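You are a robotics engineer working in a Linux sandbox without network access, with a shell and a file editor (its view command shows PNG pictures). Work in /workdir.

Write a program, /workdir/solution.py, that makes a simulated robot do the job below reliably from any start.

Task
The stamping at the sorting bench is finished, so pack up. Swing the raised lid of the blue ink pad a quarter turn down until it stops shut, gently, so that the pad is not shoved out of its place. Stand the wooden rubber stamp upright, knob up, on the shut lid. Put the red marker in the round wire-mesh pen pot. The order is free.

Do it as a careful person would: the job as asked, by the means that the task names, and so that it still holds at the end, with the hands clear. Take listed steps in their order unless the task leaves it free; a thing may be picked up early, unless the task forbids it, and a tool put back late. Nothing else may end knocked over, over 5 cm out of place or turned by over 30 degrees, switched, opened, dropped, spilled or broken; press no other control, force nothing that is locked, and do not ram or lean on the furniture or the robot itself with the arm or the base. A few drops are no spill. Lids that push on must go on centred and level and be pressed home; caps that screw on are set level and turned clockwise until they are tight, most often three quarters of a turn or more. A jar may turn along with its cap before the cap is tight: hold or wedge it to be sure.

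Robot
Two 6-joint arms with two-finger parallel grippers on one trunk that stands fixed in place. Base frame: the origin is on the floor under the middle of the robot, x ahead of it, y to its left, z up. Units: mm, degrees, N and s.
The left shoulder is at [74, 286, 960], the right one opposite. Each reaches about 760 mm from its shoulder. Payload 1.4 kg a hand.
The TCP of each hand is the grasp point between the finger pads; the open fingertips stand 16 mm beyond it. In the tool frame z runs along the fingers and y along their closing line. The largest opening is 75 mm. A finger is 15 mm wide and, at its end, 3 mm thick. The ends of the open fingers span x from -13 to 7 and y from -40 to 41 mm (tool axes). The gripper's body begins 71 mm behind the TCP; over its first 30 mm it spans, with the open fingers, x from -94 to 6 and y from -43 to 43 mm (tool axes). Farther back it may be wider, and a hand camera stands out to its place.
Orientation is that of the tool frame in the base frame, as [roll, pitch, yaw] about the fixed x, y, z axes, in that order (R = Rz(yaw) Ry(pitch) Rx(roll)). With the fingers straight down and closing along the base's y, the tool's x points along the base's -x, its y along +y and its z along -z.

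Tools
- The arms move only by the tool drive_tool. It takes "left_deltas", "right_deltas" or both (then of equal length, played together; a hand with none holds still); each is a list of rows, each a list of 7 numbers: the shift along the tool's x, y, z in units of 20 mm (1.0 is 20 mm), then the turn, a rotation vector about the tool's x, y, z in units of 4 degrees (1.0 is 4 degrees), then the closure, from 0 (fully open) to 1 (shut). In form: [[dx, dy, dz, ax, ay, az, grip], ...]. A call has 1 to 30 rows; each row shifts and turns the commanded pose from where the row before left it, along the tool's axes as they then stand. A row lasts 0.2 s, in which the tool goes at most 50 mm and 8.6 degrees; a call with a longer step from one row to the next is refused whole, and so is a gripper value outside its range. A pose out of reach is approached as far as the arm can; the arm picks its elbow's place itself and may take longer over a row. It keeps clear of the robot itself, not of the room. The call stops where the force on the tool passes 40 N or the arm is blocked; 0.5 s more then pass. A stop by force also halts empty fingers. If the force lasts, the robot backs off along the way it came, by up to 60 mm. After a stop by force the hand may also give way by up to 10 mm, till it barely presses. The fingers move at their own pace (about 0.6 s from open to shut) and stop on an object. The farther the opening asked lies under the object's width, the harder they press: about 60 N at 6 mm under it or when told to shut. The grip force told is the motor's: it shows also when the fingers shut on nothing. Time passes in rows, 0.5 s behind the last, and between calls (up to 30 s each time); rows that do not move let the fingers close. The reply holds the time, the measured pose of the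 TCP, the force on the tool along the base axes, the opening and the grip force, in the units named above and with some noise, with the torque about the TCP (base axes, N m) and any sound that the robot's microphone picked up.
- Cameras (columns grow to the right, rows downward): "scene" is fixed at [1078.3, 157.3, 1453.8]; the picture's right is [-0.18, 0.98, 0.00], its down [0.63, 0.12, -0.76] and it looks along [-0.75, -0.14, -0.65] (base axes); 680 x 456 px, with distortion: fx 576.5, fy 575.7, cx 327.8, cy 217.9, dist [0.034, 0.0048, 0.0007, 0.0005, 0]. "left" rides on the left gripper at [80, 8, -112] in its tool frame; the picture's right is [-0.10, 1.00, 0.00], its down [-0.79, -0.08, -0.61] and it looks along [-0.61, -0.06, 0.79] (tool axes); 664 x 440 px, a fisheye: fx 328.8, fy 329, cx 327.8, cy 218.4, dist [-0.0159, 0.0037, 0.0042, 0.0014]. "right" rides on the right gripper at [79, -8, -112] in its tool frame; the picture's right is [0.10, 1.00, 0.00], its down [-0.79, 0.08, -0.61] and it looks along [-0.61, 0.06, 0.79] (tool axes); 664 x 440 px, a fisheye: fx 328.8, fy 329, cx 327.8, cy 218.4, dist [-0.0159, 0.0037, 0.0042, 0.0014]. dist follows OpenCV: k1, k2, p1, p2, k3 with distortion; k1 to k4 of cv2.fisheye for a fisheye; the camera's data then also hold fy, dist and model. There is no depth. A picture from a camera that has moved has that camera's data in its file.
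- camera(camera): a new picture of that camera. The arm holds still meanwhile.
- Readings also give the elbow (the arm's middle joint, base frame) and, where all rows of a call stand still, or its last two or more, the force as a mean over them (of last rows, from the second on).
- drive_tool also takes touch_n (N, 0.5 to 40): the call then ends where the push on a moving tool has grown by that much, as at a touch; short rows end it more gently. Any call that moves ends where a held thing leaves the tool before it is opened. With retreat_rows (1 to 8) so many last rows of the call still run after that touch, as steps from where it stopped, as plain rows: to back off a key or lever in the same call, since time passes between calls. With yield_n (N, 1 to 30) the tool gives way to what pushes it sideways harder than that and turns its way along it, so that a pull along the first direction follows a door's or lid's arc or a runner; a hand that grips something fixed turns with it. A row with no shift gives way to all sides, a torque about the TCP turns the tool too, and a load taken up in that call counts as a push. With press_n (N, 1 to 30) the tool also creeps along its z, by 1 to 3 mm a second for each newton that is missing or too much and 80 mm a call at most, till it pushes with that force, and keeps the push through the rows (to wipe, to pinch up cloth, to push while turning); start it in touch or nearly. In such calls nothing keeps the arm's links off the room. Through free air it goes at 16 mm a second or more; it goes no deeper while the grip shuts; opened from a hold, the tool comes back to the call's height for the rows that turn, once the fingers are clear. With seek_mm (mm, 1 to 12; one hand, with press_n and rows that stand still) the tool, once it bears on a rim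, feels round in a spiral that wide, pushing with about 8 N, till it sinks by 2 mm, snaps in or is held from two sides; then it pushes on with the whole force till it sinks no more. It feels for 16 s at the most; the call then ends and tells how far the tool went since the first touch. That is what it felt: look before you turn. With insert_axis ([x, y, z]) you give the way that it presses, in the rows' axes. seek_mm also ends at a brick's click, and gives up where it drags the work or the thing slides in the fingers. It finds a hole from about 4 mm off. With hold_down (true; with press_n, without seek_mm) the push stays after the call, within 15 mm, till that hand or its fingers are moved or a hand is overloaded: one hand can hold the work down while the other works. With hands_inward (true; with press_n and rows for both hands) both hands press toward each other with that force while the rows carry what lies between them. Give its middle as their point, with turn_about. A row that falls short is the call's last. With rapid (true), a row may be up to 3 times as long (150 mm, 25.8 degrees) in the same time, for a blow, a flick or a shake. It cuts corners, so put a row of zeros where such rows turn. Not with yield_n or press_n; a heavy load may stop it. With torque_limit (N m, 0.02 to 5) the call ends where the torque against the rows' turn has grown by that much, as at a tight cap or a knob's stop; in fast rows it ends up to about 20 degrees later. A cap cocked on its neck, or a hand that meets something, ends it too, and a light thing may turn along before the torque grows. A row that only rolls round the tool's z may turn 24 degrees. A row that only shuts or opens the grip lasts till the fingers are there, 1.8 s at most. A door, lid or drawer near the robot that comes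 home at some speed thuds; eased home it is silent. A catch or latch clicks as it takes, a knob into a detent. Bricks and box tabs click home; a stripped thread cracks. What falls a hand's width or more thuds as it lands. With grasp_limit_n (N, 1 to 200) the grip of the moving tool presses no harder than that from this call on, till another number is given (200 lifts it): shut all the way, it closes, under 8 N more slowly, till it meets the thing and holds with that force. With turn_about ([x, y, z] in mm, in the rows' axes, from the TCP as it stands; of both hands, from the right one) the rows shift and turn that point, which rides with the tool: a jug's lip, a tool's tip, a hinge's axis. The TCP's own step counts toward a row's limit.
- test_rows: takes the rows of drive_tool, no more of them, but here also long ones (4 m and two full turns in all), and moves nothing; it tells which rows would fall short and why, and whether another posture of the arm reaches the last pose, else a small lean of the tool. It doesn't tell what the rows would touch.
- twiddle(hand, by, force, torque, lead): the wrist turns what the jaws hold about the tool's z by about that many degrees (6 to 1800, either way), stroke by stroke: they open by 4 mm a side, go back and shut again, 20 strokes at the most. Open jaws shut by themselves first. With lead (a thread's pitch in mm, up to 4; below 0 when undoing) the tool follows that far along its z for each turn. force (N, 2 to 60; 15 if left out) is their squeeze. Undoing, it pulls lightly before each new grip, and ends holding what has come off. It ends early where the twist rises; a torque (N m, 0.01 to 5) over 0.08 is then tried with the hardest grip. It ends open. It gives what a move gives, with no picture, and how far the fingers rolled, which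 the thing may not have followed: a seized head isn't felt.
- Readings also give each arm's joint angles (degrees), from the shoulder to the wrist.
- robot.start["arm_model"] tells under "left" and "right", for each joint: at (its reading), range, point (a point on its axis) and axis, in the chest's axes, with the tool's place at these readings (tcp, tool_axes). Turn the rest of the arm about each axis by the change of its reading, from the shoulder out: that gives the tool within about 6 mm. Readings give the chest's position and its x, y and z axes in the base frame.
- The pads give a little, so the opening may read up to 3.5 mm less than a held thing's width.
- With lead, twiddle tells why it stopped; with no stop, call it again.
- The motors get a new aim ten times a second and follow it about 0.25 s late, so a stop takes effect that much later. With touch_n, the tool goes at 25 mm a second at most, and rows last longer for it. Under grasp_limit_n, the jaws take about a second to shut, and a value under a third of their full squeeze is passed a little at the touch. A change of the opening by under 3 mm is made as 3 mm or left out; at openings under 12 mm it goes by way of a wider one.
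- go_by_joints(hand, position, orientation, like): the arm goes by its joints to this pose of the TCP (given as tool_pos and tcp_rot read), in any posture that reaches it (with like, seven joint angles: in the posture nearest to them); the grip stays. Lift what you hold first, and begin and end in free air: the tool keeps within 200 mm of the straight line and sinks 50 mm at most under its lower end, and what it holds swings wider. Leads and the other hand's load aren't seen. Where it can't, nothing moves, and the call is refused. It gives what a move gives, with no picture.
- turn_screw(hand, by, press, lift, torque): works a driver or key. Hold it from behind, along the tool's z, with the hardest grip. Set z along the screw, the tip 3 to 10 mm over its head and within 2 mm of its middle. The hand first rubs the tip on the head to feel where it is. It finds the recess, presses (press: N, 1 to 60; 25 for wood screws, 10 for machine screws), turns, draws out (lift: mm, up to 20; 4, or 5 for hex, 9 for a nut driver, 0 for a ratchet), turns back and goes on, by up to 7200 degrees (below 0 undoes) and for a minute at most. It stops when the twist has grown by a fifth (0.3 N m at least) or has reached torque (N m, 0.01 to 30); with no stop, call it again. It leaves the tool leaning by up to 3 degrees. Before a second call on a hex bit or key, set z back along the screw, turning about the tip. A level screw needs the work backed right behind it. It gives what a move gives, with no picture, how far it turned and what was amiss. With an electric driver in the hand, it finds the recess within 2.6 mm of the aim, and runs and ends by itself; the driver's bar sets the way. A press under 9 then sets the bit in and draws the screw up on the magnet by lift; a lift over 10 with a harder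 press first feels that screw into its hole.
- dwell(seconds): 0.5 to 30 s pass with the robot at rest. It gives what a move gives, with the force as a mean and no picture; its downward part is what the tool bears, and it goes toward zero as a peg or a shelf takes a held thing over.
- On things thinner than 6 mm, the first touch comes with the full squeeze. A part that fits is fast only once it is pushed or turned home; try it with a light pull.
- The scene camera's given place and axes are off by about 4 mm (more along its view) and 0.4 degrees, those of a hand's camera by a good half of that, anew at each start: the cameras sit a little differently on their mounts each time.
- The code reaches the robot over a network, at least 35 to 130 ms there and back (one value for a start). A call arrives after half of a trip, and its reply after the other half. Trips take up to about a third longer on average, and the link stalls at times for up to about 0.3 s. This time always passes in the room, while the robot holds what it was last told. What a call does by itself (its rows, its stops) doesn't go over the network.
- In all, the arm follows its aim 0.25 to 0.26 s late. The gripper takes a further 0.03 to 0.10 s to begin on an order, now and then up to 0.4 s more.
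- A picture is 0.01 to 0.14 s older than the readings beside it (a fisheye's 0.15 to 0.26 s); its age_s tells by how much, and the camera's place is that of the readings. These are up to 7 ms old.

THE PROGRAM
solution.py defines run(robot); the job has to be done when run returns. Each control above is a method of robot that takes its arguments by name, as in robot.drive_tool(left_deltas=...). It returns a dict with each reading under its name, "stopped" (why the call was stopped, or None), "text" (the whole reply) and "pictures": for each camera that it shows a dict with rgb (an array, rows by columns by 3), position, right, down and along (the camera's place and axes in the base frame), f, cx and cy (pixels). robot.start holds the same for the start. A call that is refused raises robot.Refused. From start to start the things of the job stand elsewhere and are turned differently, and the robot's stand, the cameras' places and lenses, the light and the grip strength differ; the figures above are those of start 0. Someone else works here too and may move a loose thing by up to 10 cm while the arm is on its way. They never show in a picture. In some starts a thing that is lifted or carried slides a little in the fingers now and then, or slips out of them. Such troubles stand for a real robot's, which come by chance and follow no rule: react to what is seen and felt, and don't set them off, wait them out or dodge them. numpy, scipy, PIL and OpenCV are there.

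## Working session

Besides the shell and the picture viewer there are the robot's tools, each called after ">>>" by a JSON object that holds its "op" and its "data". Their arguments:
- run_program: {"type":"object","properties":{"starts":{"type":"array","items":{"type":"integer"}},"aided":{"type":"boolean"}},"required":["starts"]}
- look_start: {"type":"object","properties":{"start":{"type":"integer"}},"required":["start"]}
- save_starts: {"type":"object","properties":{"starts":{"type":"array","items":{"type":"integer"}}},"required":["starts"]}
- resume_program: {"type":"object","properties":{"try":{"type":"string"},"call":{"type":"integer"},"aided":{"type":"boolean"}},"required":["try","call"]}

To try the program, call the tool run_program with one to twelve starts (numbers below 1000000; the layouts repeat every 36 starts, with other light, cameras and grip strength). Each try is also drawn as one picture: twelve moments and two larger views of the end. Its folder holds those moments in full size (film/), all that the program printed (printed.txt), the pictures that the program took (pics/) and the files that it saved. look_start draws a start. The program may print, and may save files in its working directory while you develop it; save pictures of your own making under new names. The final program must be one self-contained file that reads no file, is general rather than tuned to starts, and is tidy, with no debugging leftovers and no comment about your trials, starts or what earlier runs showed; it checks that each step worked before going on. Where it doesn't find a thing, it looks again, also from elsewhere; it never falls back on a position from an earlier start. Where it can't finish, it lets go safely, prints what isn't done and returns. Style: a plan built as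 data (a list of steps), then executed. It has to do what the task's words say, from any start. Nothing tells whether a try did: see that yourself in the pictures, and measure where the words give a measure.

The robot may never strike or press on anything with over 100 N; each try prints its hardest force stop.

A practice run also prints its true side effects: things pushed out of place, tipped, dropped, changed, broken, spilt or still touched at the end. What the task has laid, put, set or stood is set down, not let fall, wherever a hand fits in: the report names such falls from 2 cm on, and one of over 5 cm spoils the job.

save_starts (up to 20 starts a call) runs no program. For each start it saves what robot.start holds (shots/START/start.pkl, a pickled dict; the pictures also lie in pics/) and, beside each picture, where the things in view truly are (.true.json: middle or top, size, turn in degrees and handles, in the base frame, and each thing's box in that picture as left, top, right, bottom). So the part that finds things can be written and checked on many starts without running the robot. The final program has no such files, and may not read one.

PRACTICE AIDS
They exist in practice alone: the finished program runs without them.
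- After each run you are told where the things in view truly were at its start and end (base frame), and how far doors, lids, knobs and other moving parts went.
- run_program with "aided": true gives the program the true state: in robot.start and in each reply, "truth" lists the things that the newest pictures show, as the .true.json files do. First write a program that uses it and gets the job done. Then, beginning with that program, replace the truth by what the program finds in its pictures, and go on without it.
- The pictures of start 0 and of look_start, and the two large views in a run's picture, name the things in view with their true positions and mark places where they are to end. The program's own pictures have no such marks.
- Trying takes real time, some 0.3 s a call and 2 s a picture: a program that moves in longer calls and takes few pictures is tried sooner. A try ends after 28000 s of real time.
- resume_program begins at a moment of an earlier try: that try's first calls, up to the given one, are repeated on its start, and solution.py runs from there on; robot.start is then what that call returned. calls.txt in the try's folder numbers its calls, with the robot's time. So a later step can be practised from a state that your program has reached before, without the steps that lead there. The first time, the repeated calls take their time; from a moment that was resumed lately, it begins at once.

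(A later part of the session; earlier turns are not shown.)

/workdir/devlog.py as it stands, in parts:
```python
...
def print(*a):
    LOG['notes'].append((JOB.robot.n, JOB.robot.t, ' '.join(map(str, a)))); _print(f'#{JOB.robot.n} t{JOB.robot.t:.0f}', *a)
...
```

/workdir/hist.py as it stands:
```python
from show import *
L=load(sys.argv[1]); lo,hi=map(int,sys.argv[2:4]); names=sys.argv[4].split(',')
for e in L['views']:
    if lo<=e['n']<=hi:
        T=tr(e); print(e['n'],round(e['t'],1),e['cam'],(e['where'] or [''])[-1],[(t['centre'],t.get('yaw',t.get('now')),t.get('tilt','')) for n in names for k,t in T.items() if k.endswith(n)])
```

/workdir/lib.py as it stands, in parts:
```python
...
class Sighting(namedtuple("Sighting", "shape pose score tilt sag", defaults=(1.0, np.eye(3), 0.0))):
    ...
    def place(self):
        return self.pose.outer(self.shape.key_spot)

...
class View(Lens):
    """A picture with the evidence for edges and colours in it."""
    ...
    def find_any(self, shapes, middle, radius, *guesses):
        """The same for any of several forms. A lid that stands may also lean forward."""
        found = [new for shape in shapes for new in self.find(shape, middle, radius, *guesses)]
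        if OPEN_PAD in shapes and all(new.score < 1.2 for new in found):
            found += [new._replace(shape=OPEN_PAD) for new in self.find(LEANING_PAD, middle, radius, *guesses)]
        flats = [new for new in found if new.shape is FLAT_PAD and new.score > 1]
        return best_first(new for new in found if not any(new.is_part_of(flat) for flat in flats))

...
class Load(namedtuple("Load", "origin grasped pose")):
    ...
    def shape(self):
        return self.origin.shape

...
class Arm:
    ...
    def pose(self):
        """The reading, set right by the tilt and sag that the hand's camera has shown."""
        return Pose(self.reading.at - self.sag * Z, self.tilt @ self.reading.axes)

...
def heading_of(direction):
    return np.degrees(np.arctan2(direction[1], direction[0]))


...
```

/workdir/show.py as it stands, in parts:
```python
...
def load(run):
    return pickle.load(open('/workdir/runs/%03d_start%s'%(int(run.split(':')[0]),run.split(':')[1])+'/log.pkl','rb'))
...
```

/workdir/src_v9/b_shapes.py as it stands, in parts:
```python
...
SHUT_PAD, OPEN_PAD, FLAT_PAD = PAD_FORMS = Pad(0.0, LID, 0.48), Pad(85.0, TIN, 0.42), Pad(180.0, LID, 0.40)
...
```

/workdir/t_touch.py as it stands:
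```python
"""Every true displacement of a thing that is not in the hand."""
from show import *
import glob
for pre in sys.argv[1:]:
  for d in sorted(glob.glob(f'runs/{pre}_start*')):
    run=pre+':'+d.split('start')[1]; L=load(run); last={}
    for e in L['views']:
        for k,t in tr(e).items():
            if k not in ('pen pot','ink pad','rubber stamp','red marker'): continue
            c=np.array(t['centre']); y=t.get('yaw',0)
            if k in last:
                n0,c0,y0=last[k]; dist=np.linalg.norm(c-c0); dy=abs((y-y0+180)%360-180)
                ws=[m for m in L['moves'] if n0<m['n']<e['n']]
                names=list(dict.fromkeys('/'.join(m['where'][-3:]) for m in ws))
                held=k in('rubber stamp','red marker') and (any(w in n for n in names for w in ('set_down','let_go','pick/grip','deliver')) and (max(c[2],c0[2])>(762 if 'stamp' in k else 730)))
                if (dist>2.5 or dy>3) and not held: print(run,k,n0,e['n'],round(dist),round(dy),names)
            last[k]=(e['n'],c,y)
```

```bash
cd /workdir; export OMP_NUM_THREADS=1 OPENBLAS_NUM_THREADS=1; python t_touch.py 096 | cut -c1-170; python show.py 096:3012 moves 50 60 | cut -c1-170; python hist.py 096:3012 50 100 marker | cut -c1-150 | awk '{k=$5$6$7$8$9; if(k!=p)print; p=k}'; python show.py 096:3030 finds 15 84 | grep "PAD" | grep -v glance | cut -c1-190
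```

```text
096:3012 red marker 52 57 9 172 ['do/pick/grip', 'attempt/do/pick', 'attempt/do/withdraw', 'do/retire/travel']
096:3012 red marker 85 90 11 179 ['do/pick/grip', 'attempt/do/pick', 'attempt/do/withdraw', 'check_marker/overlook/travel']
096:3026 ink pad 20 31 59 1 ['attempt/do/shut_lid', 'shut_lid/lower/lower']
096:3029 ink pad 14 17 77 13 ['shut_lid/settle/settle']
096:3030 ink pad 13 18 90 14 ['shut_lid/settle/settle']
096:3030 ink pad 40 59 8 40 ['approach/lower/lower', 'do/raise_lid/lead_pad', 'raise_lid/lead_pad/grip', 'raise_lid/lead_pad/withdraw', 'do/retire/travel']
096:3030 ink pad 96 117 6 21 ['approach/lower/lower', 'do/raise_lid/lead_pad', 'raise_lid/lead_pad/grip', 'raise_lid/lead_pad/withdraw', 'do/retire/withdraw', 'do/retire/
096:3030 ink pad 128 143 18 17 ['approach/settle/settle', 'attempt/do/lead_pad', 'do/lead_pad/grip', 'do/lead_pad/withdraw', 'do/retire/travel']
50 108.5 l 2 approach/lower/lower [566.8, 73.9, 729.9] lag [-0.6, 2.3, 3.3] 0.3 F [-2, 1, 1] w 44.2  
53 113.4 l 7 do/pick/grip [568.1, 73.3, 730.2] lag [0.7, 1.7, 3.6] 0.5 F [9, -4, 0] w 12.9  
54 116.2 l 8 attempt/do/pick [564.2, 75.6, 777.4] lag [-3.1, 4.1, -9.2] 1.1 F [-1, 0, 1] w 0.0 stopped in row 8 (left hand): the held thing left the tool; the commanded p
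55 118.4 l 8 attempt/do/withdraw [561.7, 76.4, 833.6] lag [-2.5, 0.8, -15.8] 1.4 F [2, 0, -2] w 0.0  
56 125.7 l 28 do/retire/travel [234.2, 506.6, 1005.7] lag [0.6, -0.3, -1.0] 0.5 F [4, 3, 4] w 0.0  
58 132.4 l 22 do/overlook/travel [516.5, 115.9, 904.1] lag [1.3, 0.0, 7.4] 1.1 F [-3, 2, 1] w 75.1  
60 135.3 l 4 pick/face/travel [546.5, 74.9, 826.7] lag [-2.6, 2.0, 2.5] 0.9 F [-7, 4, -1] w 75.1  
51 108.5 scene glance [([615.0, 55.0, 727.0], -90.0, 90)]
57 125.7 scene locate [([606.0, 54.0, 727.0], 82.0, 90)]
90 172.9 scene glance [([598.0, 61.0, 727.0], -97.0, 90)]
19 right shut_lid/confirm any None share None -> ('OPEN_PAD', [441, 11, 728], 0.49, 'tilt', 3.0, 'sag', -0.6) off None {'OPEN_PAD': 0.43, 'LEANING_PAD': 0.49} 
19 right shut_lid/confirm again OPEN_PAD share 0.69 -> None off None {} 
22 scene check_lid/locate any None share None -> ('FLAT_PAD', [366, -80, 728], 1.58, 'tilt', 0.0, 'sag', 0.0) off None {'SHUT_PAD': 1.12, 'OPEN_PAD': 1.32, 'FLAT_PAD': 1.58} 
25 right check_lid/look any None share None -> ('FLAT_PAD', [361, -82, 728], 1.85, 'tilt', 2.9, 'sag', 0.6) off None {'SHUT_PAD': 1.6, 'OPEN_PAD': 1.61, 'FLAT_PAD': 1.85} 
25 right check_lid/look again FLAT_PAD share 0.98 -> ('FLAT_PAD', [361, -82, 728], 1.85, 'tilt', 2.9, 'sag', 0.6) off 6 {} 
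28 scene raise_lid/pad_home any None share None -> ('FLAT_PAD', [367, -80, 728], 1.56, 'tilt', 0.1, 'sag', 0.0) off None {'FLAT_PAD': 1.56} 
28 scene raise_lid/pad_home again FLAT_PAD share 1.0 -> ('FLAT_PAD', [367, -80, 728], 1.56, 'tilt', 0.1, 'sag', 0.0) off 7 {} 
32 right lead_pad/look any None share None -> ('FLAT_PAD', [364, -81, 728], 1.65, 'tilt', 1.4, 'sag', 2.0) off None {'SHUT_PAD': 1.41, 'OPEN_PAD': 1.25, 'FLAT_PAD': 1.65} 
32 right lead_pad/look again FLAT_PAD share 1.0 -> ('FLAT_PAD', [364, -81, 728], 1.65, 'tilt', 1.4, 'sag', 2.0) off 4 {} 
36 right approach/confirm any None share None -> ('FLAT_PAD', [367, -82, 728], 1.82, 'tilt', 0.4, 'sag', 1.1) off None {'FLAT_PAD': 1.82} 
36 right approach/confirm again FLAT_PAD share 0.98 -> ('FLAT_PAD', [367, -82, 728], 1.82, 'tilt', 0.4, 'sag', 1.1) off 3 {} 
40 right approach/confirm any None share None -> ('FLAT_PAD', [368, -82, 728], 1.56, 'tilt', 0.3, 'sag', -0.8) off None {'FLAT_PAD': 1.56} 
40 right approach/confirm again FLAT_PAD share 0.97 -> ('FLAT_PAD', [368, -82, 728], 1.56, 'tilt', 0.3, 'sag', -0.8) off 1 {} 
59 scene raise_lid/pad_home any None share None -> ('FLAT_PAD', [367, -72, 728], 1.53, 'tilt', 0.0, 'sag', 0.1) off None {'FLAT_PAD': 1.53} 
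59 scene raise_lid/pad_home again FLAT_PAD share 1.0 -> ('FLAT_PAD', [367, -72, 728], 1.53, 'tilt', 0.0, 'sag', 0.1) off 10 {} 
63 right lead_pad/look any None share None -> ('FLAT_PAD', [371, -74, 728], 1.46, 'tilt', 1.0, 'sag', -1.8) off None {'SHUT_PAD': 1.17, 'OPEN_PAD': 0.78, 'FLAT_PAD': 1.46} 
63 right lead_pad/look again FLAT_PAD share 1.0 -> ('FLAT_PAD', [371, -74, 728], 1.46, 'tilt', 1.0, 'sag', -1.8) off 5 {} 
67 right approach/confirm any None share None -> ('FLAT_PAD', [368, -66, 728], 0.63, 'tilt', 1.5, 'sag', -0.9) off None {'FLAT_PAD': 0.63} 
67 right approach/confirm again FLAT_PAD share 0.98 -> ('FLAT_PAD', [375, -76, 728], 0.39, 'tilt', 6.1, 'sag', 0.8) off 18 {} 
73 right approach/confirm any None share None -> ('FLAT_PAD', [388, -40, 728], 0.28, 'tilt', 5.1, 'sag', 1.4) off None {'FLAT_PAD': 0.28} 
73 right approach/confirm again FLAT_PAD share 0.93 -> None off None {} 
77 scene check_lid/locate any None share None -> ('FLAT_PAD', [366, -72, 728], 1.55, 'tilt', 0.0, 'sag', 0.1) off None {'SHUT_PAD': 1.42, 'OPEN_PAD': 1.31, 'FLAT_PAD': 1.55} 
79 right locate/search any None share None -> ('FLAT_PAD', [360, -75, 728], 1.91, 'tilt', 1.3, 'sag', -4.0) off None {'SHUT_PAD': 1.58, 'OPEN_PAD': 1.47, 'FLAT_PAD': 1.91} 
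82 right check_lid/look any None share None -> ('FLAT_PAD', [365, -76, 728], 1.92, 'tilt', 1.3, 'sag', -2.4) off None {'SHUT_PAD': 1.49, 'OPEN_PAD': 1.49, 'FLAT_PAD': 1.92} 
82 right check_lid/look again FLAT_PAD share 1.0 -> ('FLAT_PAD', [365, -76, 728], 1.92, 'tilt', 1.3, 'sag', -2.4) off 5 {} 
```

```bash
cd /workdir && ls && cat build.sh mk.sh && wc -l src/*.py
```

```text
bench.py
bench2.py
bench3.py
build.sh
bview.py
data.py
dev.py
devlog.py
e1.py
e2.py
e3.py
ed.py
edit1.py
edit10.py
edit11.py
edit12.py
edit13.py
edit14.py
edit2.py
edit3.py
edit4.py
edit5.py
edit6.py
edit7.py
edit8.py
edit9.py
exp1.py
exp10.py
exp11.py
exp12.py
exp13.py
exp14.py
exp15.py
exp16.py
exp17.py
exp18.py
exp19.py
exp2.py
exp20.py
exp21.py
exp22.py
exp23.py
exp24.py
exp3.py
exp4.py
exp5.py
exp6.py
exp7.py
exp8.py
exp9.py
f_job_old.py
gal.py
held.py
heldeval.py
heldfit.py
heldpics.py
heldprof.py
heldset.py
heldstat.py
hist.py
kin0.py
lib.py
lib_old.py
mk.sh
mkres.py
pics
rel.py
replay.py
runs
sheet.py
shots
show.py
solution.py
src
src_v1
src_v2
src_v3
src_v4
src_v5
src_v6
src_v7
src_v8
src_v9
start0
t2.py
t3.py
t4.py
t5.py
t6.py
t7.py
t_105.py
t_b.py
t_c.py
t_cam.py
t_col.py
t_col2.py
t_drift.py
t_ease.py
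t_false.py
t_fing.py
t_forms.py
t_forms2.py
t_forms3.py
t_forms4.py
t_forms5.py
t_forms6.py
t_forms7.py
t_fp.py
t_gaze.py
t_glare.py
t_hand.py
t_held.py
t_held2.py
t_inc.py
t_jumps.py
t_k.py
t_lift.py
t_lift2.py
t_low.py
t_lowf.py
t_moved.py
t_os.py
t_pics.py
t_pinch.py
t_pinch10.py
t_pinch11.py
t_pinch2.py
t_pinch3.py
t_pinch4.py
t_pinch5.py
t_pinch6.py
t_pinch7.py
t_pinch8.py
t_pinch9.py
t_plan.py
t_plan2.py
t_plan3.py
t_push2.py
t_route.py
t_scene.py
t_scene2.py
t_shift.py
t_side.py
t_tmp.py
t_tmp2.py
t_touch.py
t_two.py
t_two_pass.py
t_van.py
t_wb.py
t_wb2.py
v
#!/bin/bash
cd /workdir; cat src/[a-z]_*.py > ${1:-lib.py}
#!/bin/bash
cd /workdir; ./build.sh; cat lib.py devlog.py $1 > solution.py; python -c "import solution"
  103 src/a_head.py
  206 src/b_shapes.py
  353 src/c_view.py
  257 src/d_arm.py
  352 src/e_plan.py
  505 src/f_job.py
 1776 total
```

```bash
cd /workdir && export OMP_NUM_THREADS=1 OPENBLAS_NUM_THREADS=1 && ./build.sh solution.py && awk 'length>120' solution.py | wc -l && python -c "import solution" && cp solution.py v/solution_097.py && grep -n -i "truth\|open(\|pickle\|print(" solution.py; wc -l solution.py
```

```text
0
1719:            print(f"setback: {setback}")
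1776:    print(f"Not done: {'; '.join(step.title for step in undone)}." if undone else "All done.")
1776 solution.py
```

>>> {"op": "run_program", "data": {"starts": [112,113,114,115,116,117,118,119,120,121,122,123]}}

```text
start 112: the program ran to its end; ended at 249 s after 145 calls; force stops 0; side effects: none; picture: runs/097_start112/film.png
truly, at the start (base frame, mm): ink pad lid middle [414.0, -189.0, 764.0], turned to 85.0 degrees (shut 0.0, open 180.0); rubber stamp middle [333.0, -266.0, 759.0], turned 80.0 degrees; ink pad middle [433.0, -155.0, 726.0], turned 150.0 degrees; red marker middle [465.0, 55.0, 727.0], turned -90.0 degrees; pen pot middle [484.0, 246.0, 769.0], turned -96.0 degrees; marker cap middle [531.0, 55.0, 727.0], turned -90.0 degrees
truly, at the end (base frame, mm): ink pad lid middle [436.0, -154.0, 733.0], turned to -0.0 degrees (shut 0.0, open 180.0); rubber stamp middle [440.0, -153.0, 775.0], turned 151.0 degrees; ink pad middle [436.0, -154.0, 726.0], turned 150.0 degrees; red marker middle [472.0, 232.0, 803.0], turned 73.0 degrees; pen pot middle [484.0, 246.0, 769.0], turned -96.0 degrees; marker cap middle [491.0, 263.0, 746.0], turned 73.0 degrees
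truly, parts that move: ink pad lid turns from 0 (shut) to 180 (open) degrees: 85 at the start, -0 to 85 on the way, -0 at the end
All done.

start 113: the program ran to its end; ended at 264 s after 134 calls; force stops 0; side effects: none; picture: runs/097_start113/film.png
truly, at the start (base frame, mm): ink pad lid middle [490.0, -53.0, 764.0], turned to 85.0 degrees (shut 0.0, open 180.0); rubber stamp middle [374.0, -112.0, 759.0], turned 70.0 degrees; ink pad middle [527.0, -40.0, 726.0], turned 109.0 degrees; red marker middle [515.0, 55.0, 727.0], turned -90.0 degrees; pen pot middle [574.0, 161.0, 769.0], turned 133.0 degrees; marker cap middle [581.0, 55.0, 727.0], turned -90.0 degrees
truly, at the end (base frame, mm): ink pad lid middle [527.0, -40.0, 733.0], turned to -0.0 degrees (shut 0.0, open 180.0); rubber stamp middle [529.0, -35.0, 775.0], turned 110.0 degrees; ink pad middle [527.0, -40.0, 726.0], turned 109.0 degrees; red marker middle [552.0, 149.0, 810.0], turned 21.0 degrees; pen pot middle [574.0, 161.0, 769.0], turned 133.0 degrees
truly, parts that move: ink pad lid turns from 0 (shut) to 180 (open) degrees: 85 at the start, -0 to 85 on the way, -0 at the end
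All done.

start 114: the program ran to its end; ended at 324 s after 172 calls; force stops 0; side effects: none; picture: runs/097_start114/film.png
truly, at the start (base frame, mm): ink pad lid middle [494.0, -106.0, 764.0], turned to 85.0 degrees (shut 0.0, open 180.0); rubber stamp middle [410.0, -252.0, 759.0], turned 90.0 degrees; ink pad middle [462.0, -84.0, 726.0], turned -125.0 degrees; red marker middle [465.0, 55.0, 727.0], turned -90.0 degrees; pen pot middle [459.0, 165.0, 769.0], turned -129.0 degrees; marker cap middle [531.0, 55.0, 727.0], turned -90.0 degrees
truly, at the end (base frame, mm): ink pad lid middle [495.0, -40.0, 733.0], turned to -0.0 degrees (shut 0.0, open 180.0); rubber stamp middle [494.0, -39.0, 775.0], turned 32.0 degrees; ink pad middle [495.0, -40.0, 726.0], turned -133.0 degrees; red marker middle [468.0, 162.0, 814.0], turned -97.0 degrees; pen pot middle [459.0, 165.0, 769.0], turned -129.0 degrees
truly, parts that move: ink pad lid turns from 0 (shut) to 180 (open) degrees: 85 at the start, -0 to 85.6 on the way, -0 at the end; large catalogue cover turns from 0 (shut) to 178 (open) degrees: -0 at the start, -0 to -0 on the way, -0 at the end
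setback: the ink pad has been moved
setback: the lid is not seen to be shut
All done.

start 115: the program ran to its end; ended at 285 s after 147 calls; force stops 0; side effects: none; picture: runs/097_start115/film.png
truly, at the start (base frame, mm): ink pad lid middle [457.0, -124.0, 764.0], turned to 85.0 degrees (shut 0.0, open 180.0); rubber stamp middle [328.0, -165.0, 759.0], turned 150.0 degrees; ink pad middle [418.0, -126.0, 726.0], turned -87.0 degrees; red marker middle [465.0, 5.0, 727.0], turned -90.0 degrees; pen pot middle [500.0, 90.0, 769.0], turned 180.0 degrees; marker cap middle [531.0, 5.0, 727.0], turned -90.0 degrees
truly, at the end (base frame, mm): ink pad lid middle [418.0, -126.0, 733.0], turned to -0.0 degrees (shut 0.0, open 180.0); rubber stamp middle [415.0, -125.0, 775.0], turned 94.0 degrees; ink pad middle [418.0, -126.0, 726.0], turned -87.0 degrees; red marker middle [489.0, 97.0, 814.0], turned -127.0 degrees; pen pot middle [500.0, 90.0, 769.0], turned 180.0 degrees
truly, parts that move: ink pad lid turns from 0 (shut) to 180 (open) degrees: 85 at the start, -0 to 85 on the way, -0 at the end
All done.

start 116: the program ran to its end; ended at 255 s after 145 calls; force stops 0; side effects: none; picture: runs/097_start116/film.png
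truly, at the start (base frame, mm): ink pad lid middle [542.0, -171.0, 764.0], turned to 85.0 degrees (shut 0.0, open 180.0); rubber stamp middle [346.0, -276.0, 759.0], turned -171.0 degrees; ink pad middle [528.0, -207.0, 726.0], turned -21.0 degrees; red marker middle [515.0, 55.0, 727.0], turned -90.0 degrees; pen pot middle [380.0, 176.0, 769.0], turned -64.0 degrees; marker cap middle [581.0, 55.0, 727.0], turned -90.0 degrees
truly, at the end (base frame, mm): ink pad lid middle [528.0, -207.0, 733.0], turned to -0.0 degrees (shut 0.0, open 180.0); rubber stamp middle [528.0, -206.0, 775.0], turned -171.0 degrees; ink pad middle [528.0, -207.0, 726.0], turned -21.0 degrees; red marker middle [383.0, 172.0, 814.0], turned -81.0 degrees; pen pot middle [380.0, 176.0, 769.0], turned -64.0 degrees
truly, parts that move: ink pad lid turns from 0 (shut) to 180 (open) degrees: 85 at the start, -0 to 85 on the way, -0 at the end; large catalogue cover turns from 0 (shut) to 178 (open) degrees: -0 at the start, -0 to -0 on the way, -0 at the end
All done.

start 117: the program ran to its end; ended at 268 s after 155 calls; force stops 0; side effects: none; picture: runs/097_start117/film.png
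truly, at the start (base frame, mm): ink pad lid middle [495.0, -55.0, 764.0], turned to 85.0 degrees (shut 0.0, open 180.0); rubber stamp middle [314.0, -197.0, 759.0], turned -63.0 degrees; ink pad middle [496.0, -94.0, 726.0], turned 2.0 degrees; red marker middle [465.0, 105.0, 727.0], turned -90.0 degrees; pen pot middle [389.0, 275.0, 769.0], turned 102.0 degrees; marker cap middle [532.0, 105.0, 727.0], turned -90.0 degrees
truly, at the end (base frame, mm): ink pad lid middle [496.0, -94.0, 733.0], turned to -0.0 degrees (shut 0.0, open 180.0); rubber stamp middle [496.0, -92.0, 775.0], turned 17.0 degrees; ink pad middle [496.0, -94.0, 726.0], turned 2.0 degrees; red marker middle [399.0, 278.0, 814.0], turned -87.0 degrees; pen pot middle [389.0, 275.0, 769.0], turned 102.0 degrees; marker cap middle [399.0, 278.0, 747.0], turned -87.0 degrees
truly, parts that move: ink pad lid turns from 0 (shut) to 180 (open) degrees: 85 at the start, -0 to 85 on the way, -0 at the end
All done.

start 118: the program ran to its end; ended at 260 s after 143 calls; force stops 0; side effects: none; picture: runs/097_start118/film.png
truly, at the start (base frame, mm): ink pad lid middle [557.0, -147.0, 764.0], turned to 85.0 degrees (shut 0.0, open 180.0); rubber stamp middle [438.0, -238.0, 759.0], turned -116.0 degrees; ink pad middle [596.0, -149.0, 726.0], turned 86.0 degrees; red marker middle [614.0, -45.0, 727.0], turned -90.0 degrees; pen pot middle [471.0, 187.0, 769.0], turned 58.0 degrees
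truly, at the end (base frame, mm): ink pad lid middle [597.0, -149.0, 733.0], turned to -0.0 degrees (shut 0.0, open 180.0); rubber stamp middle [595.0, -152.0, 775.0], turned -92.0 degrees; ink pad middle [597.0, -149.0, 726.0], turned 86.0 degrees; red marker middle [477.0, 189.0, 814.0], turned -98.0 degrees; pen pot middle [471.0, 187.0, 769.0], turned 58.0 degrees
truly, parts that move: ink pad lid turns from 0 (shut) to 180 (open) degrees: 85 at the start, -0 to 85 on the way, -0 at the end
All done.

start 119: the program ran to its end; ended at 481 s after 248 calls; force stops 0; side effects: none; picture: runs/097_start119/film.png
truly, at the start (base frame, mm): ink pad lid middle [472.0, -87.0, 764.0], turned to 85.0 degrees (shut 0.0, open 180.0); rubber stamp middle [451.0, -308.0, 759.0], turned 70.0 degrees; ink pad middle [494.0, -119.0, 726.0], turned 34.0 degrees; red marker middle [565.0, 55.0, 727.0], turned -90.0 degrees; pen pot middle [415.0, 285.0, 769.0], turned -61.0 degrees
truly, at the end (base frame, mm): ink pad lid middle [579.0, -164.0, 733.0], turned to -0.0 degrees (shut 0.0, open 180.0); rubber stamp middle [579.0, -164.0, 775.0], turned 28.0 degrees; ink pad middle [579.0, -164.0, 726.0], turned 44.0 degrees; red marker middle [407.0, 301.0, 803.0], turned -69.0 degrees; pen pot middle [415.0, 285.0, 769.0], turned -61.0 degrees; marker cap middle [427.0, 271.0, 746.0], turned -69.0 degrees
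truly, parts that move: ink pad lid turns from 0 (shut) to 180 (open) degrees: 85 at the start, -0 to 180 on the way, -0 at the end
setback: the ink pad is not as it was thought to be
setback: the ink pad has been moved
setback: the lid is not seen to be shut
All done.

start 120: the program ran to its end; ended at 260 s after 145 calls; force stops 0; side effects: none; picture: runs/097_start120/film.png
truly, at the start (base frame, mm): ink pad lid middle [595.0, -142.0, 764.0], turned to 85.0 degrees (shut 0.0, open 180.0); rubber stamp middle [469.0, -380.0, 759.0], turned -21.0 degrees; ink pad middle [607.0, -105.0, 726.0], turned 161.0 degrees; red marker middle [565.0, 5.0, 727.0], turned -90.0 degrees; pen pot middle [434.0, 108.0, 769.0], turned 10.0 degrees
truly, at the end (base frame, mm): ink pad lid middle [607.0, -105.0, 733.0], turned to -0.0 degrees (shut 0.0, open 180.0); rubber stamp middle [610.0, -105.0, 775.0], turned -3.0 degrees; ink pad middle [607.0, -105.0, 726.0], turned 161.0 degrees; red marker middle [445.0, 123.0, 803.0], turned 59.0 degrees; pen pot middle [434.0, 108.0, 769.0], turned 11.0 degrees
truly, parts that move: ink pad lid turns from 0 (shut) to 180 (open) degrees: 85 at the start, -0 to 85 on the way, -0 at the end; large catalogue cover turns from 0 (shut) to 178 (open) degrees: -0 at the start, -0 to -0 on the way, -0 at the end
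All done.

start 121: the program ran to its end; ended at 234 s after 138 calls; force stops 0; side effects: none; picture: runs/097_start121/film.png
truly, at the start (base frame, mm): ink pad lid middle [202.0, -490.0, 764.0], turned to 85.0 degrees (shut 0.0, open 180.0); rubber stamp middle [139.0, -519.0, 759.0], turned -116.0 degrees; ink pad middle [223.0, -457.0, 726.0], turned 147.0 degrees; red marker middle [403.0, -325.0, 727.0], turned -135.0 degrees; pen pot middle [467.0, -70.0, 769.0], turned 7.0 degrees; marker cap middle [450.0, -372.0, 727.0], turned -135.0 degrees; oblong clear tub middle [523.0, -536.0, 754.0], turned -137.0 degrees
truly, at the end (base frame, mm): ink pad lid middle [223.0, -457.0, 733.0], turned to -0.0 degrees (shut 0.0, open 180.0); rubber stamp middle [225.0, -452.0, 775.0], turned -17.0 degrees; ink pad middle [223.0, -457.0, 726.0], turned 147.0 degrees; red marker middle [466.0, -88.0, 803.0], turned 7.0 degrees; pen pot middle [467.0, -70.0, 769.0], turned 7.0 degrees; oblong transfer offcut middle [334.0, -727.0, 725.0], its own corners [[342.0, -698.0, 724.0], [307.0, -736.0, 724.0], [327.0, -755.0, 724.0], [362.0, -717.0, 724.0]], 100% lying open; cut-out transfer middle [363.0, -731.0, 725.0], its own corners [[361.0, -695.0, 724.0], [327.0, -730.0, 726.0], [376.0, -753.0, 724.0], [385.0, -744.0, 724.0]], 100% lying open; oblong clear tub middle [523.0, -536.0, 754.0], turned -137.0 degrees; pointed transfer offcut middle [336.0, -776.0, 724.0], its own corners [[333.0, -758.0, 724.0], [333.0, -758.0, 724.0], [335.0, -792.0, 724.0], [352.0, -779.0, 724.0]], 100% lying open
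truly, parts that move: ink pad lid turns from 0 (shut) to 180 (open) degrees: 85 at the start, -0 to 85 on the way, -0 at the end; large catalogue cover turns from 0 (shut) to 178 (open) degrees: -0 at the start, -0 to -0 on the way, -0 at the end
All done.

start 122: the program ran to its end; ended at 408 s after 243 calls; force stops 0; side effects: none; picture: runs/097_start122/film.png
truly, at the start (base frame, mm): ink pad lid middle [537.0, -284.0, 764.0], turned to 85.0 degrees (shut 0.0, open 180.0); rubber stamp middle [377.0, -172.0, 759.0], turned 3.0 degrees; ink pad middle [538.0, -245.0, 726.0], turned 179.0 degrees; red marker middle [515.0, 55.0, 727.0], turned -90.0 degrees; pen pot middle [356.0, 122.0, 769.0], turned -130.0 degrees; marker cap middle [581.0, 55.0, 727.0], turned -90.0 degrees
truly, at the end (base frame, mm): ink pad lid middle [539.0, -245.0, 733.0], turned to -0.0 degrees (shut 0.0, open 180.0); rubber stamp middle [542.0, -246.0, 775.0], turned -16.0 degrees; ink pad middle [539.0, -245.0, 726.0], turned 179.0 degrees; red marker middle [372.0, 102.0, 811.0], turned 77.0 degrees; pen pot middle [356.0, 122.0, 769.0], turned -130.0 degrees
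truly, parts that move: ink pad lid turns from 0 (shut) to 180 (open) degrees: 85 at the start, -0 to 85 on the way, -0 at the end; large catalogue cover turns from 0 (shut) to 178 (open) degrees: -0 at the start, -0 to -0 on the way, -0 at the end
setback: there is no free way to take the red marker
setback: the marker is not in the pot
setback: the left arm stopped short: the red marker slipped out
setback: the marker is not in the pot
setback: there is no free way to set the red marker down
setback: there is no free way to set the red marker down
setback: there is no free way to set the red marker down
setback: the marker is not in the pot
All done.

start 123: the program ran to its end; ended at 248 s after 148 calls; force stops 0; side effects: none; picture: runs/097_start123/film.png
truly, at the start (base frame, mm): ink pad lid middle [357.0, -416.0, 764.0], turned to 85.0 degrees (shut 0.0, open 180.0); rubber stamp middle [265.0, -460.0, 759.0], turned 74.0 degrees; ink pad middle [353.0, -377.0, 726.0], turned -173.0 degrees; red marker middle [438.0, -289.0, 727.0], turned -135.0 degrees; pen pot middle [499.0, -8.0, 769.0], turned -156.0 degrees; marker cap middle [485.0, -337.0, 727.0], turned -135.0 degrees; oblong clear tub middle [559.0, -501.0, 754.0], turned -137.0 degrees
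truly, at the end (base frame, mm): ink pad lid middle [353.0, -377.0, 733.0], turned to -0.0 degrees (shut 0.0, open 180.0); rubber stamp middle [361.0, -366.0, 775.0], turned 10.0 degrees; ink pad middle [353.0, -377.0, 726.0], turned -173.0 degrees; red marker middle [484.0, 2.0, 803.0], turned 118.0 degrees; pen pot middle [499.0, -8.0, 769.0], turned -156.0 degrees; oblong transfer offcut middle [370.0, -691.0, 725.0], its own corners [[377.0, -663.0, 724.0], [342.0, -701.0, 724.0], [362.0, -720.0, 724.0], [398.0, -682.0, 724.0]], 100% lying open; cut-out transfer middle [398.0, -696.0, 725.0], its own corners [[397.0, -659.0, 724.0], [362.0, -695.0, 726.0], [412.0, -718.0, 724.0], [420.0, -709.0, 724.0]], 100% lying open; pointed transfer offcut middle [372.0, -740.0, 724.0], its own corners [[368.0, -723.0, 724.0], [368.0, -723.0, 724.0], [371.0, -756.0, 724.0], [388.0, -744.0, 724.0]], 100% lying open; oblong clear tub middle [559.0, -501.0, 754.0], turned -137.0 degrees; blank grey slip middle [212.0, -838.0, 731.0], its own corners [[223.0, -810.0, 730.0], [186.0, -852.0, 730.0], [201.0, -866.0, 730.0], [239.0, -825.0, 729.0]], 100% lying open
truly, parts that move: ink pad lid turns from 0 (shut) to 180 (open) degrees: 85 at the start, -0 to 85 on the way, -0 at the end
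All done.
```

View /workdir/runs/097_start122/film.png

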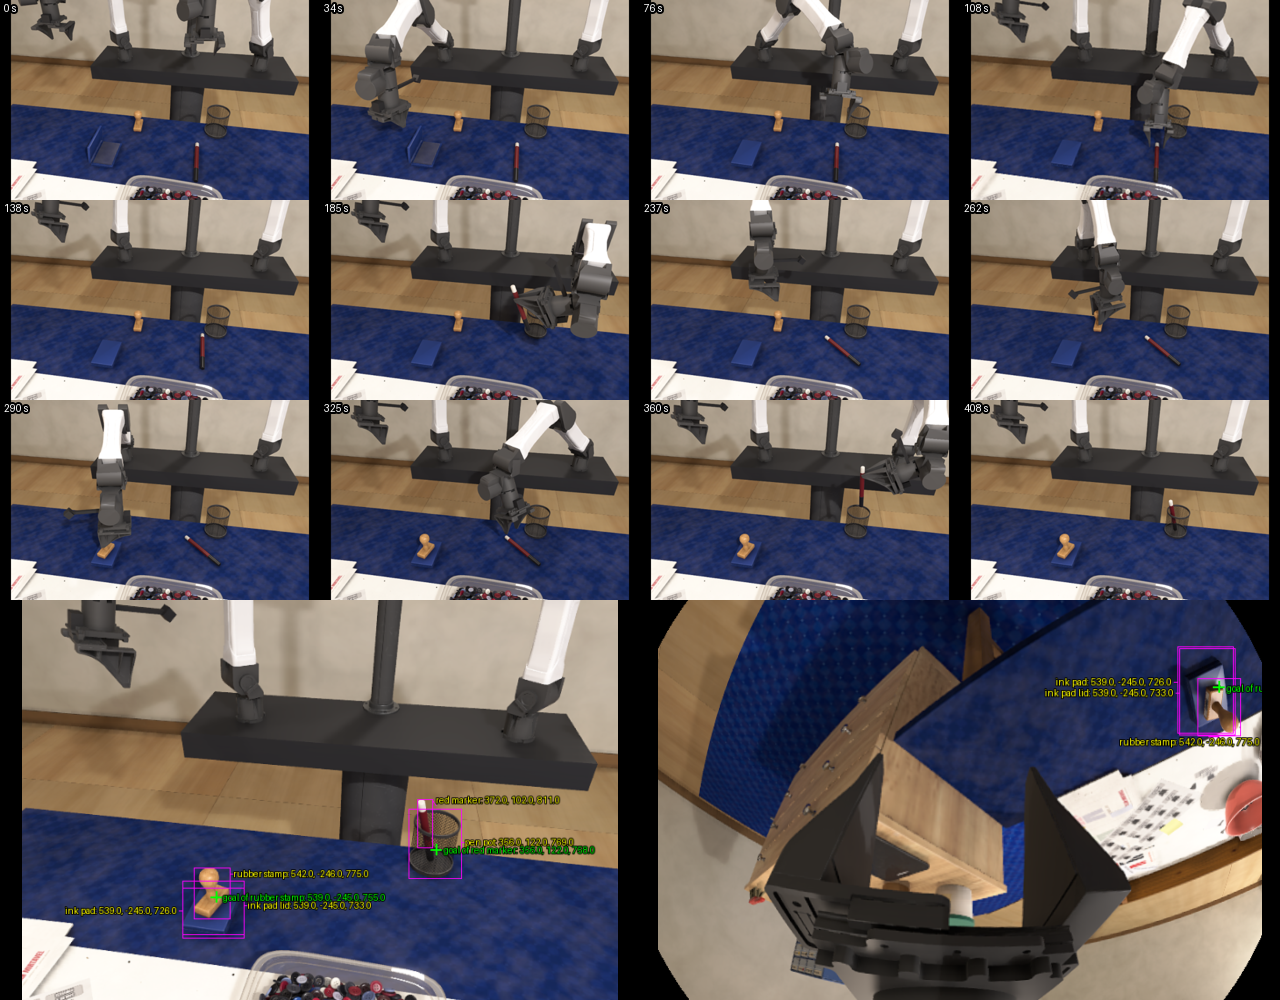

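View /workdir/runs/097_start119/film.png

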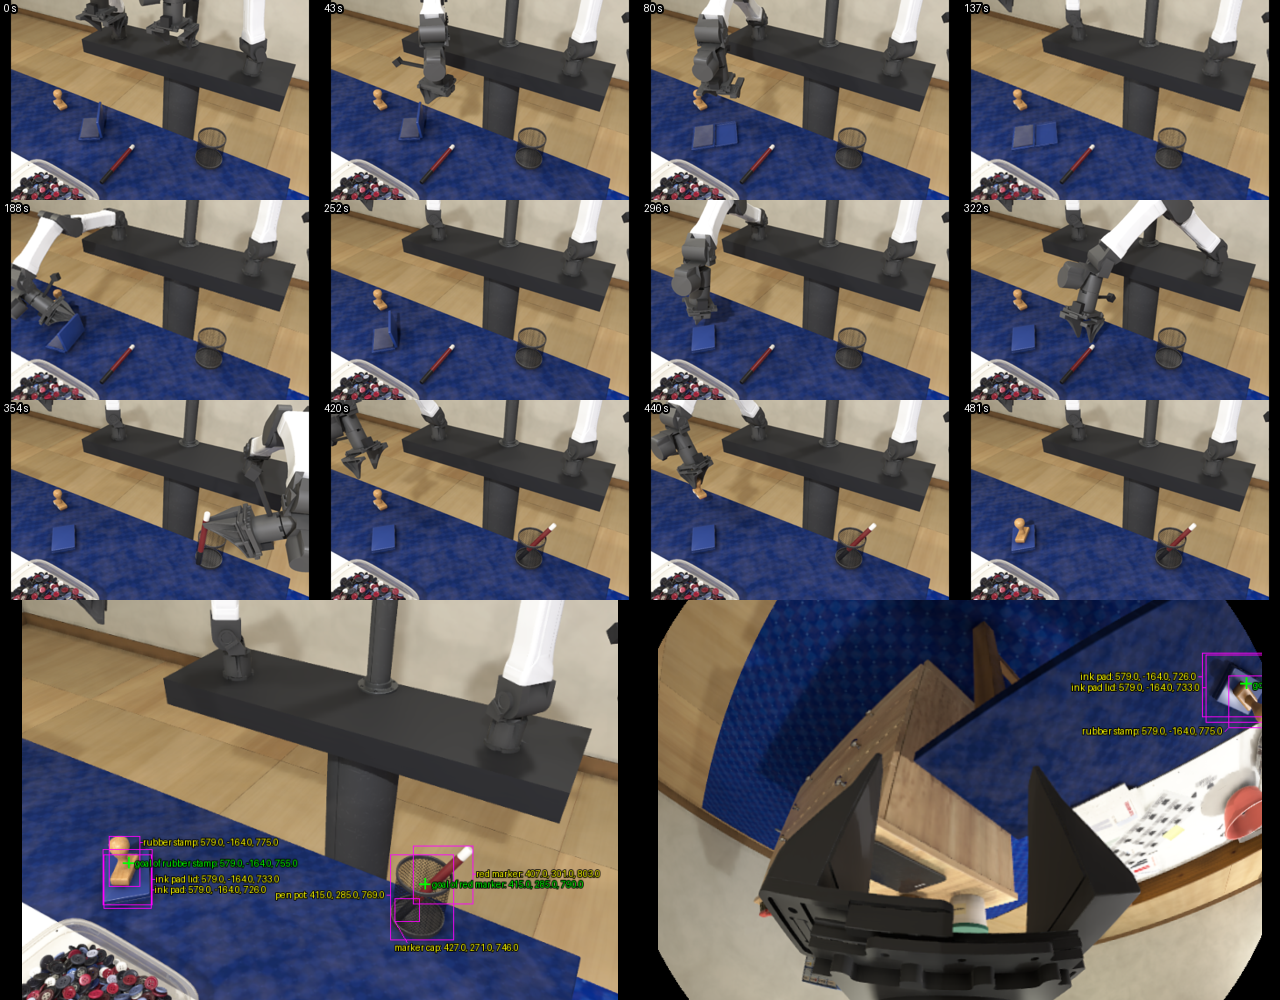

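```bash
cd /workdir && export OMP_NUM_THREADS=1 OPENBLAS_NUM_THREADS=1 && cat t_pics.py; ls runs/097_start119 runs/097_start119/pics | head -80; cat runs/097_start119/printed.txt
```

```text
"""track things in the scene pictures of an unlogged run"""
from show import *
import json
run,name=sys.argv[1:3]; d=f'runs/{run}/pics/'
def picture(f):
    p=json.load(open(f[:-4]+'.json')); p['rgb']=cv2.imread(f)[:,:,::-1].copy(); return p
at=[*map(float,sys.argv[3:5]),720]
for f in sorted(glob.glob(d+'*_scene.png')):
    v=View(picture(f)); r=v.find_any([OPEN_PAD,SHUT_PAD],at,40)[:1]
    print(f[-13:-10],[(x.shape.lid_angle,x.place.round().tolist(),round(heading_of(x.pose.axes[:,0])),round(x.score,1)) for x in r if x.score>0.7],end='; ')
runs/097_start119:
calls.txt
film
film.png
pics
printed.txt
solution.py

runs/097_start119/pics:
000_left.json
000_left.png
000_right.json
000_right.png
000_scene.json
000_scene.png
004_scene.json
004_scene.png
008_scene.json
008_scene.png
009_right.json
009_right.png
012_scene.json
012_scene.png
013_right.json
013_right.png
017_scene.json
017_scene.png
018_right.json
018_right.png
021_scene.json
021_scene.png
022_right.json
022_right.png
032_scene.json
032_scene.png
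035_scene.json
035_scene.png
036_right.json
036_right.png
037_scene.json
037_scene.png
040_scene.json
040_scene.png
043_scene.json
043_scene.png
044_right.json
044_right.png
048_scene.json
048_scene.png
049_right.json
049_right.png
052_scene.json
052_scene.png
055_scene.json
055_scene.png
056_right.json
056_right.png
057_scene.json
057_scene.png
060_scene.json
060_scene.png
063_scene.json
063_scene.png
064_right.json
064_right.png
068_scene.json
068_scene.png
069_right.json
069_right.png
072_scene.json
072_scene.png
073_right.json
073_right.png
096_scene.json
096_scene.png
098_scene.json
098_scene.png
099_right.json
099_right.png
102_scene.json
setback: the ink pad is not as it was thought to be
setback: the ink pad has been moved
setback: the lid is not seen to be shut
All done.
```

```bash
cd /workdir && export OMP_NUM_THREADS=1 OPENBLAS_NUM_THREADS=1 && cat > t_pics2.py <<'E'
"""track the pad in the scene pictures of an unlogged run"""
from show import *
import json
run=sys.argv[1]; d=f'runs/{run}/pics/'
def picture(f):
    p=json.load(open(f[:-4]+'.json')); p['rgb']=cv2.imread(f)[:,:,::-1].copy(); return p
at=[*map(float,sys.argv[2:4]),720]
shapes=[OPEN_PAD,SHUT_PAD]+([FLAT_PAD] if 'FLAT_PAD' in globals() else [])
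for f in sorted(glob.glob(d+'*_scene.png')):
    v=View(picture(f)); r=v.find_any(shapes,at,90)[:1]
    print(f[-13:-10],[(x.shape.lid_angle,x.place[:2].round().tolist(),round(heading_of(x.pose.axes[:,0])),round(x.score,1)) for x in r if x.score>0.7],end='; ')
E
grep -n "_PAD *=" src/b_shapes.py; python t_pics2.py 097_start119 540 -140; echo; echo; python t_pics2.py 097_start114 480 -60
```

```text
201:SHUT_PAD, OPEN_PAD, FLAT_PAD = PAD_FORMS = Pad(0.0, LID, 0.48), Pad(85.0, TIN, 0.42), Pad(180.0, LID, 0.40)
202:LEANING_PAD = Pad(73.0, TIN, 0.42)
000 [(85.0, [499.0, -119.0], 34, 1.4)]; 004 [(85.0, [500.0, -118.0], 34, 1.4)]; 008 [(85.0, [499.0, -121.0], 35, 1.4)]; 012 [(85.0, [498.0, -121.0], 35, 1.4)]; 017 [(85.0, [499.0, -118.0], 34, 1.4)]; 021 [(85.0, [498.0, -119.0], 34, 1.4)]; 032 [(180.0, [578.0, -171.0], 43, 1.6)]; 035 [(180.0, [577.0, -171.0], 43, 1.6)]; 037 [(180.0, [577.0, -173.0], 44, 1.6)]; 040 [(180.0, [577.0, -174.0], 43, 1.6)]; 043 [(180.0, [577.0, -171.0], 43, 1.6)]; 048 [(180.0, [578.0, -171.0], 43, 1.6)]; 052 [(180.0, [577.0, -171.0], 43, 1.6)]; 055 [(180.0, [576.0, -175.0], 43, 1.5)]; 057 [(180.0, [576.0, -174.0], 43, 1.5)]; 060 [(180.0, [577.0, -175.0], 43, 1.6)]; 063 [(180.0, [578.0, -171.0], 43, 1.6)]; 068 [(180.0, [577.0, -172.0], 43, 1.6)]; 072 [(180.0, [577.0, -172.0], 43, 1.6)]; 096 [(85.0, [581.0, -161.0], 11, 1.0)]; 098 [(85.0, [581.0, -162.0], 11, 1.0)]; 102 [(85.0, [581.0, -161.0], 11, 1.0)]; 106 [(85.0, [581.0, -162.0], 12, 0.9)]; 125 [(85.0, [583.0, -168.0], 44, 1.3)]; 127 [(85.0, [585.0, -167.0], 44, 1.3)]; 130 [(85.0, [585.0, -168.0], 44, 1.2)]; 134 [(85.0, [584.0, -167.0], 44, 1.2)]; 138 [(85.0, [585.0, -167.0], 44, 1.3)]; 150 [(0.0, [584.0, -166.0], 44, 1.5)]; 152 [(0.0, [584.0, -166.0], 44, 1.5)]; 154 [(0.0, [585.0, -165.0], 44, 1.5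)]; 157 [(0.0, [585.0, -165.0], 44, 1.5)]; 161 [(0.0, [585.0, -165.0], 44, 1.5)]; 164 [(0.0, [585.0, -165.0], 44, 1.5)]; 177 [(0.0, [585.0, -166.0], 44, 1.5)]; 181 [(0.0, [584.0, -166.0], 44, 1.5)]; 184 [(0.0, [585.0, -165.0], 44, 1.5)]; 187 [(0.0, [585.0, -165.0], 44, 1.5)]; 215 [(0.0, [585.0, -166.0], 44, 1.5)]; 223 [(0.0, [585.0, -165.0], 44, 1.5)]; 225 [(0.0, [584.0, -166.0], 44, 1.5)]; 229 [(0.0, [585.0, -165.0], 44, 1.5)]; 233 [(0.0, [584.0, -166.0], 44, 1.5)]; 236 [(0.0, [585.0, -165.0], 44, 1.5)]; 240 [(0.0, [585.0, -166.0], 44, 1.5)]; 244 [(0.0, [584.0, -166.0], 44, 1.5)]; 246 [(0.0, [585.0, -165.0], 44, 1.5)]; 249 []; 263 []; 

000 [(85.0, [463.0, -89.0], -124, 1.4)]; 004 [(85.0, [463.0, -89.0], -124, 1.4)]; 007 [(85.0, [464.0, -89.0], -124, 1.4)]; 011 [(85.0, [463.0, -89.0], -124, 1.3)]; 016 [(85.0, [463.0, -89.0], -124, 1.4)]; 021 [(85.0, [496.0, -44.0], -133, 1.5)]; 025 [(85.0, [496.0, -45.0], -133, 1.5)]; 028 [(85.0, [496.0, -44.0], -133, 1.3)]; 030 [(85.0, [496.0, -45.0], -133, 1.3)]; 033 [(85.0, [496.0, -44.0], -133, 1.4)]; 037 [(85.0, [496.0, -45.0], -133, 1.5)]; 042 [(85.0, [496.0, -44.0], -133, 1.4)]; 049 [(85.0, [496.0, -44.0], -133, 1.4)]; 061 [(0.0, [495.0, -47.0], 48, 1.3)]; 063 [(0.0, [494.0, -47.0], 48, 1.4)]; 065 [(0.0, [495.0, -46.0], 48, 1.4)]; 069 [(0.0, [494.0, -46.0], 48, 1.4)]; 073 [(0.0, [494.0, -48.0], 48, 1.1)]; 076 [(0.0, [495.0, -47.0], 48, 1.0)]; 089 [(0.0, [494.0, -46.0], 48, 1.0)]; 094 [(0.0, [494.0, -46.0], 48, 1.0)]; 098 [(0.0, [495.0, -46.0], 48, 1.0)]; 101 [(0.0, [494.0, -47.0], 48, 1.4)]; 129 [(0.0, [495.0, -46.0], 48, 1.4)]; 138 []; 140 []; 143 [(0.0, [494.0, -47.0], 48, 1.4)]; 147 [(0.0, [495.0, -46.0], 48, 1.4)]; 150 [(0.0, [494.0, -47.0], 48, 1.4)]; 156 [(0.0, [495.0, -46.0], 48, 1.4)]; 160 [(0.0, [494.0, -46.0], 48, 1.4)];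 162 [(0.0, [495.0, -46.0], 48, 1.4)]; 165 []; 185 []; 
```

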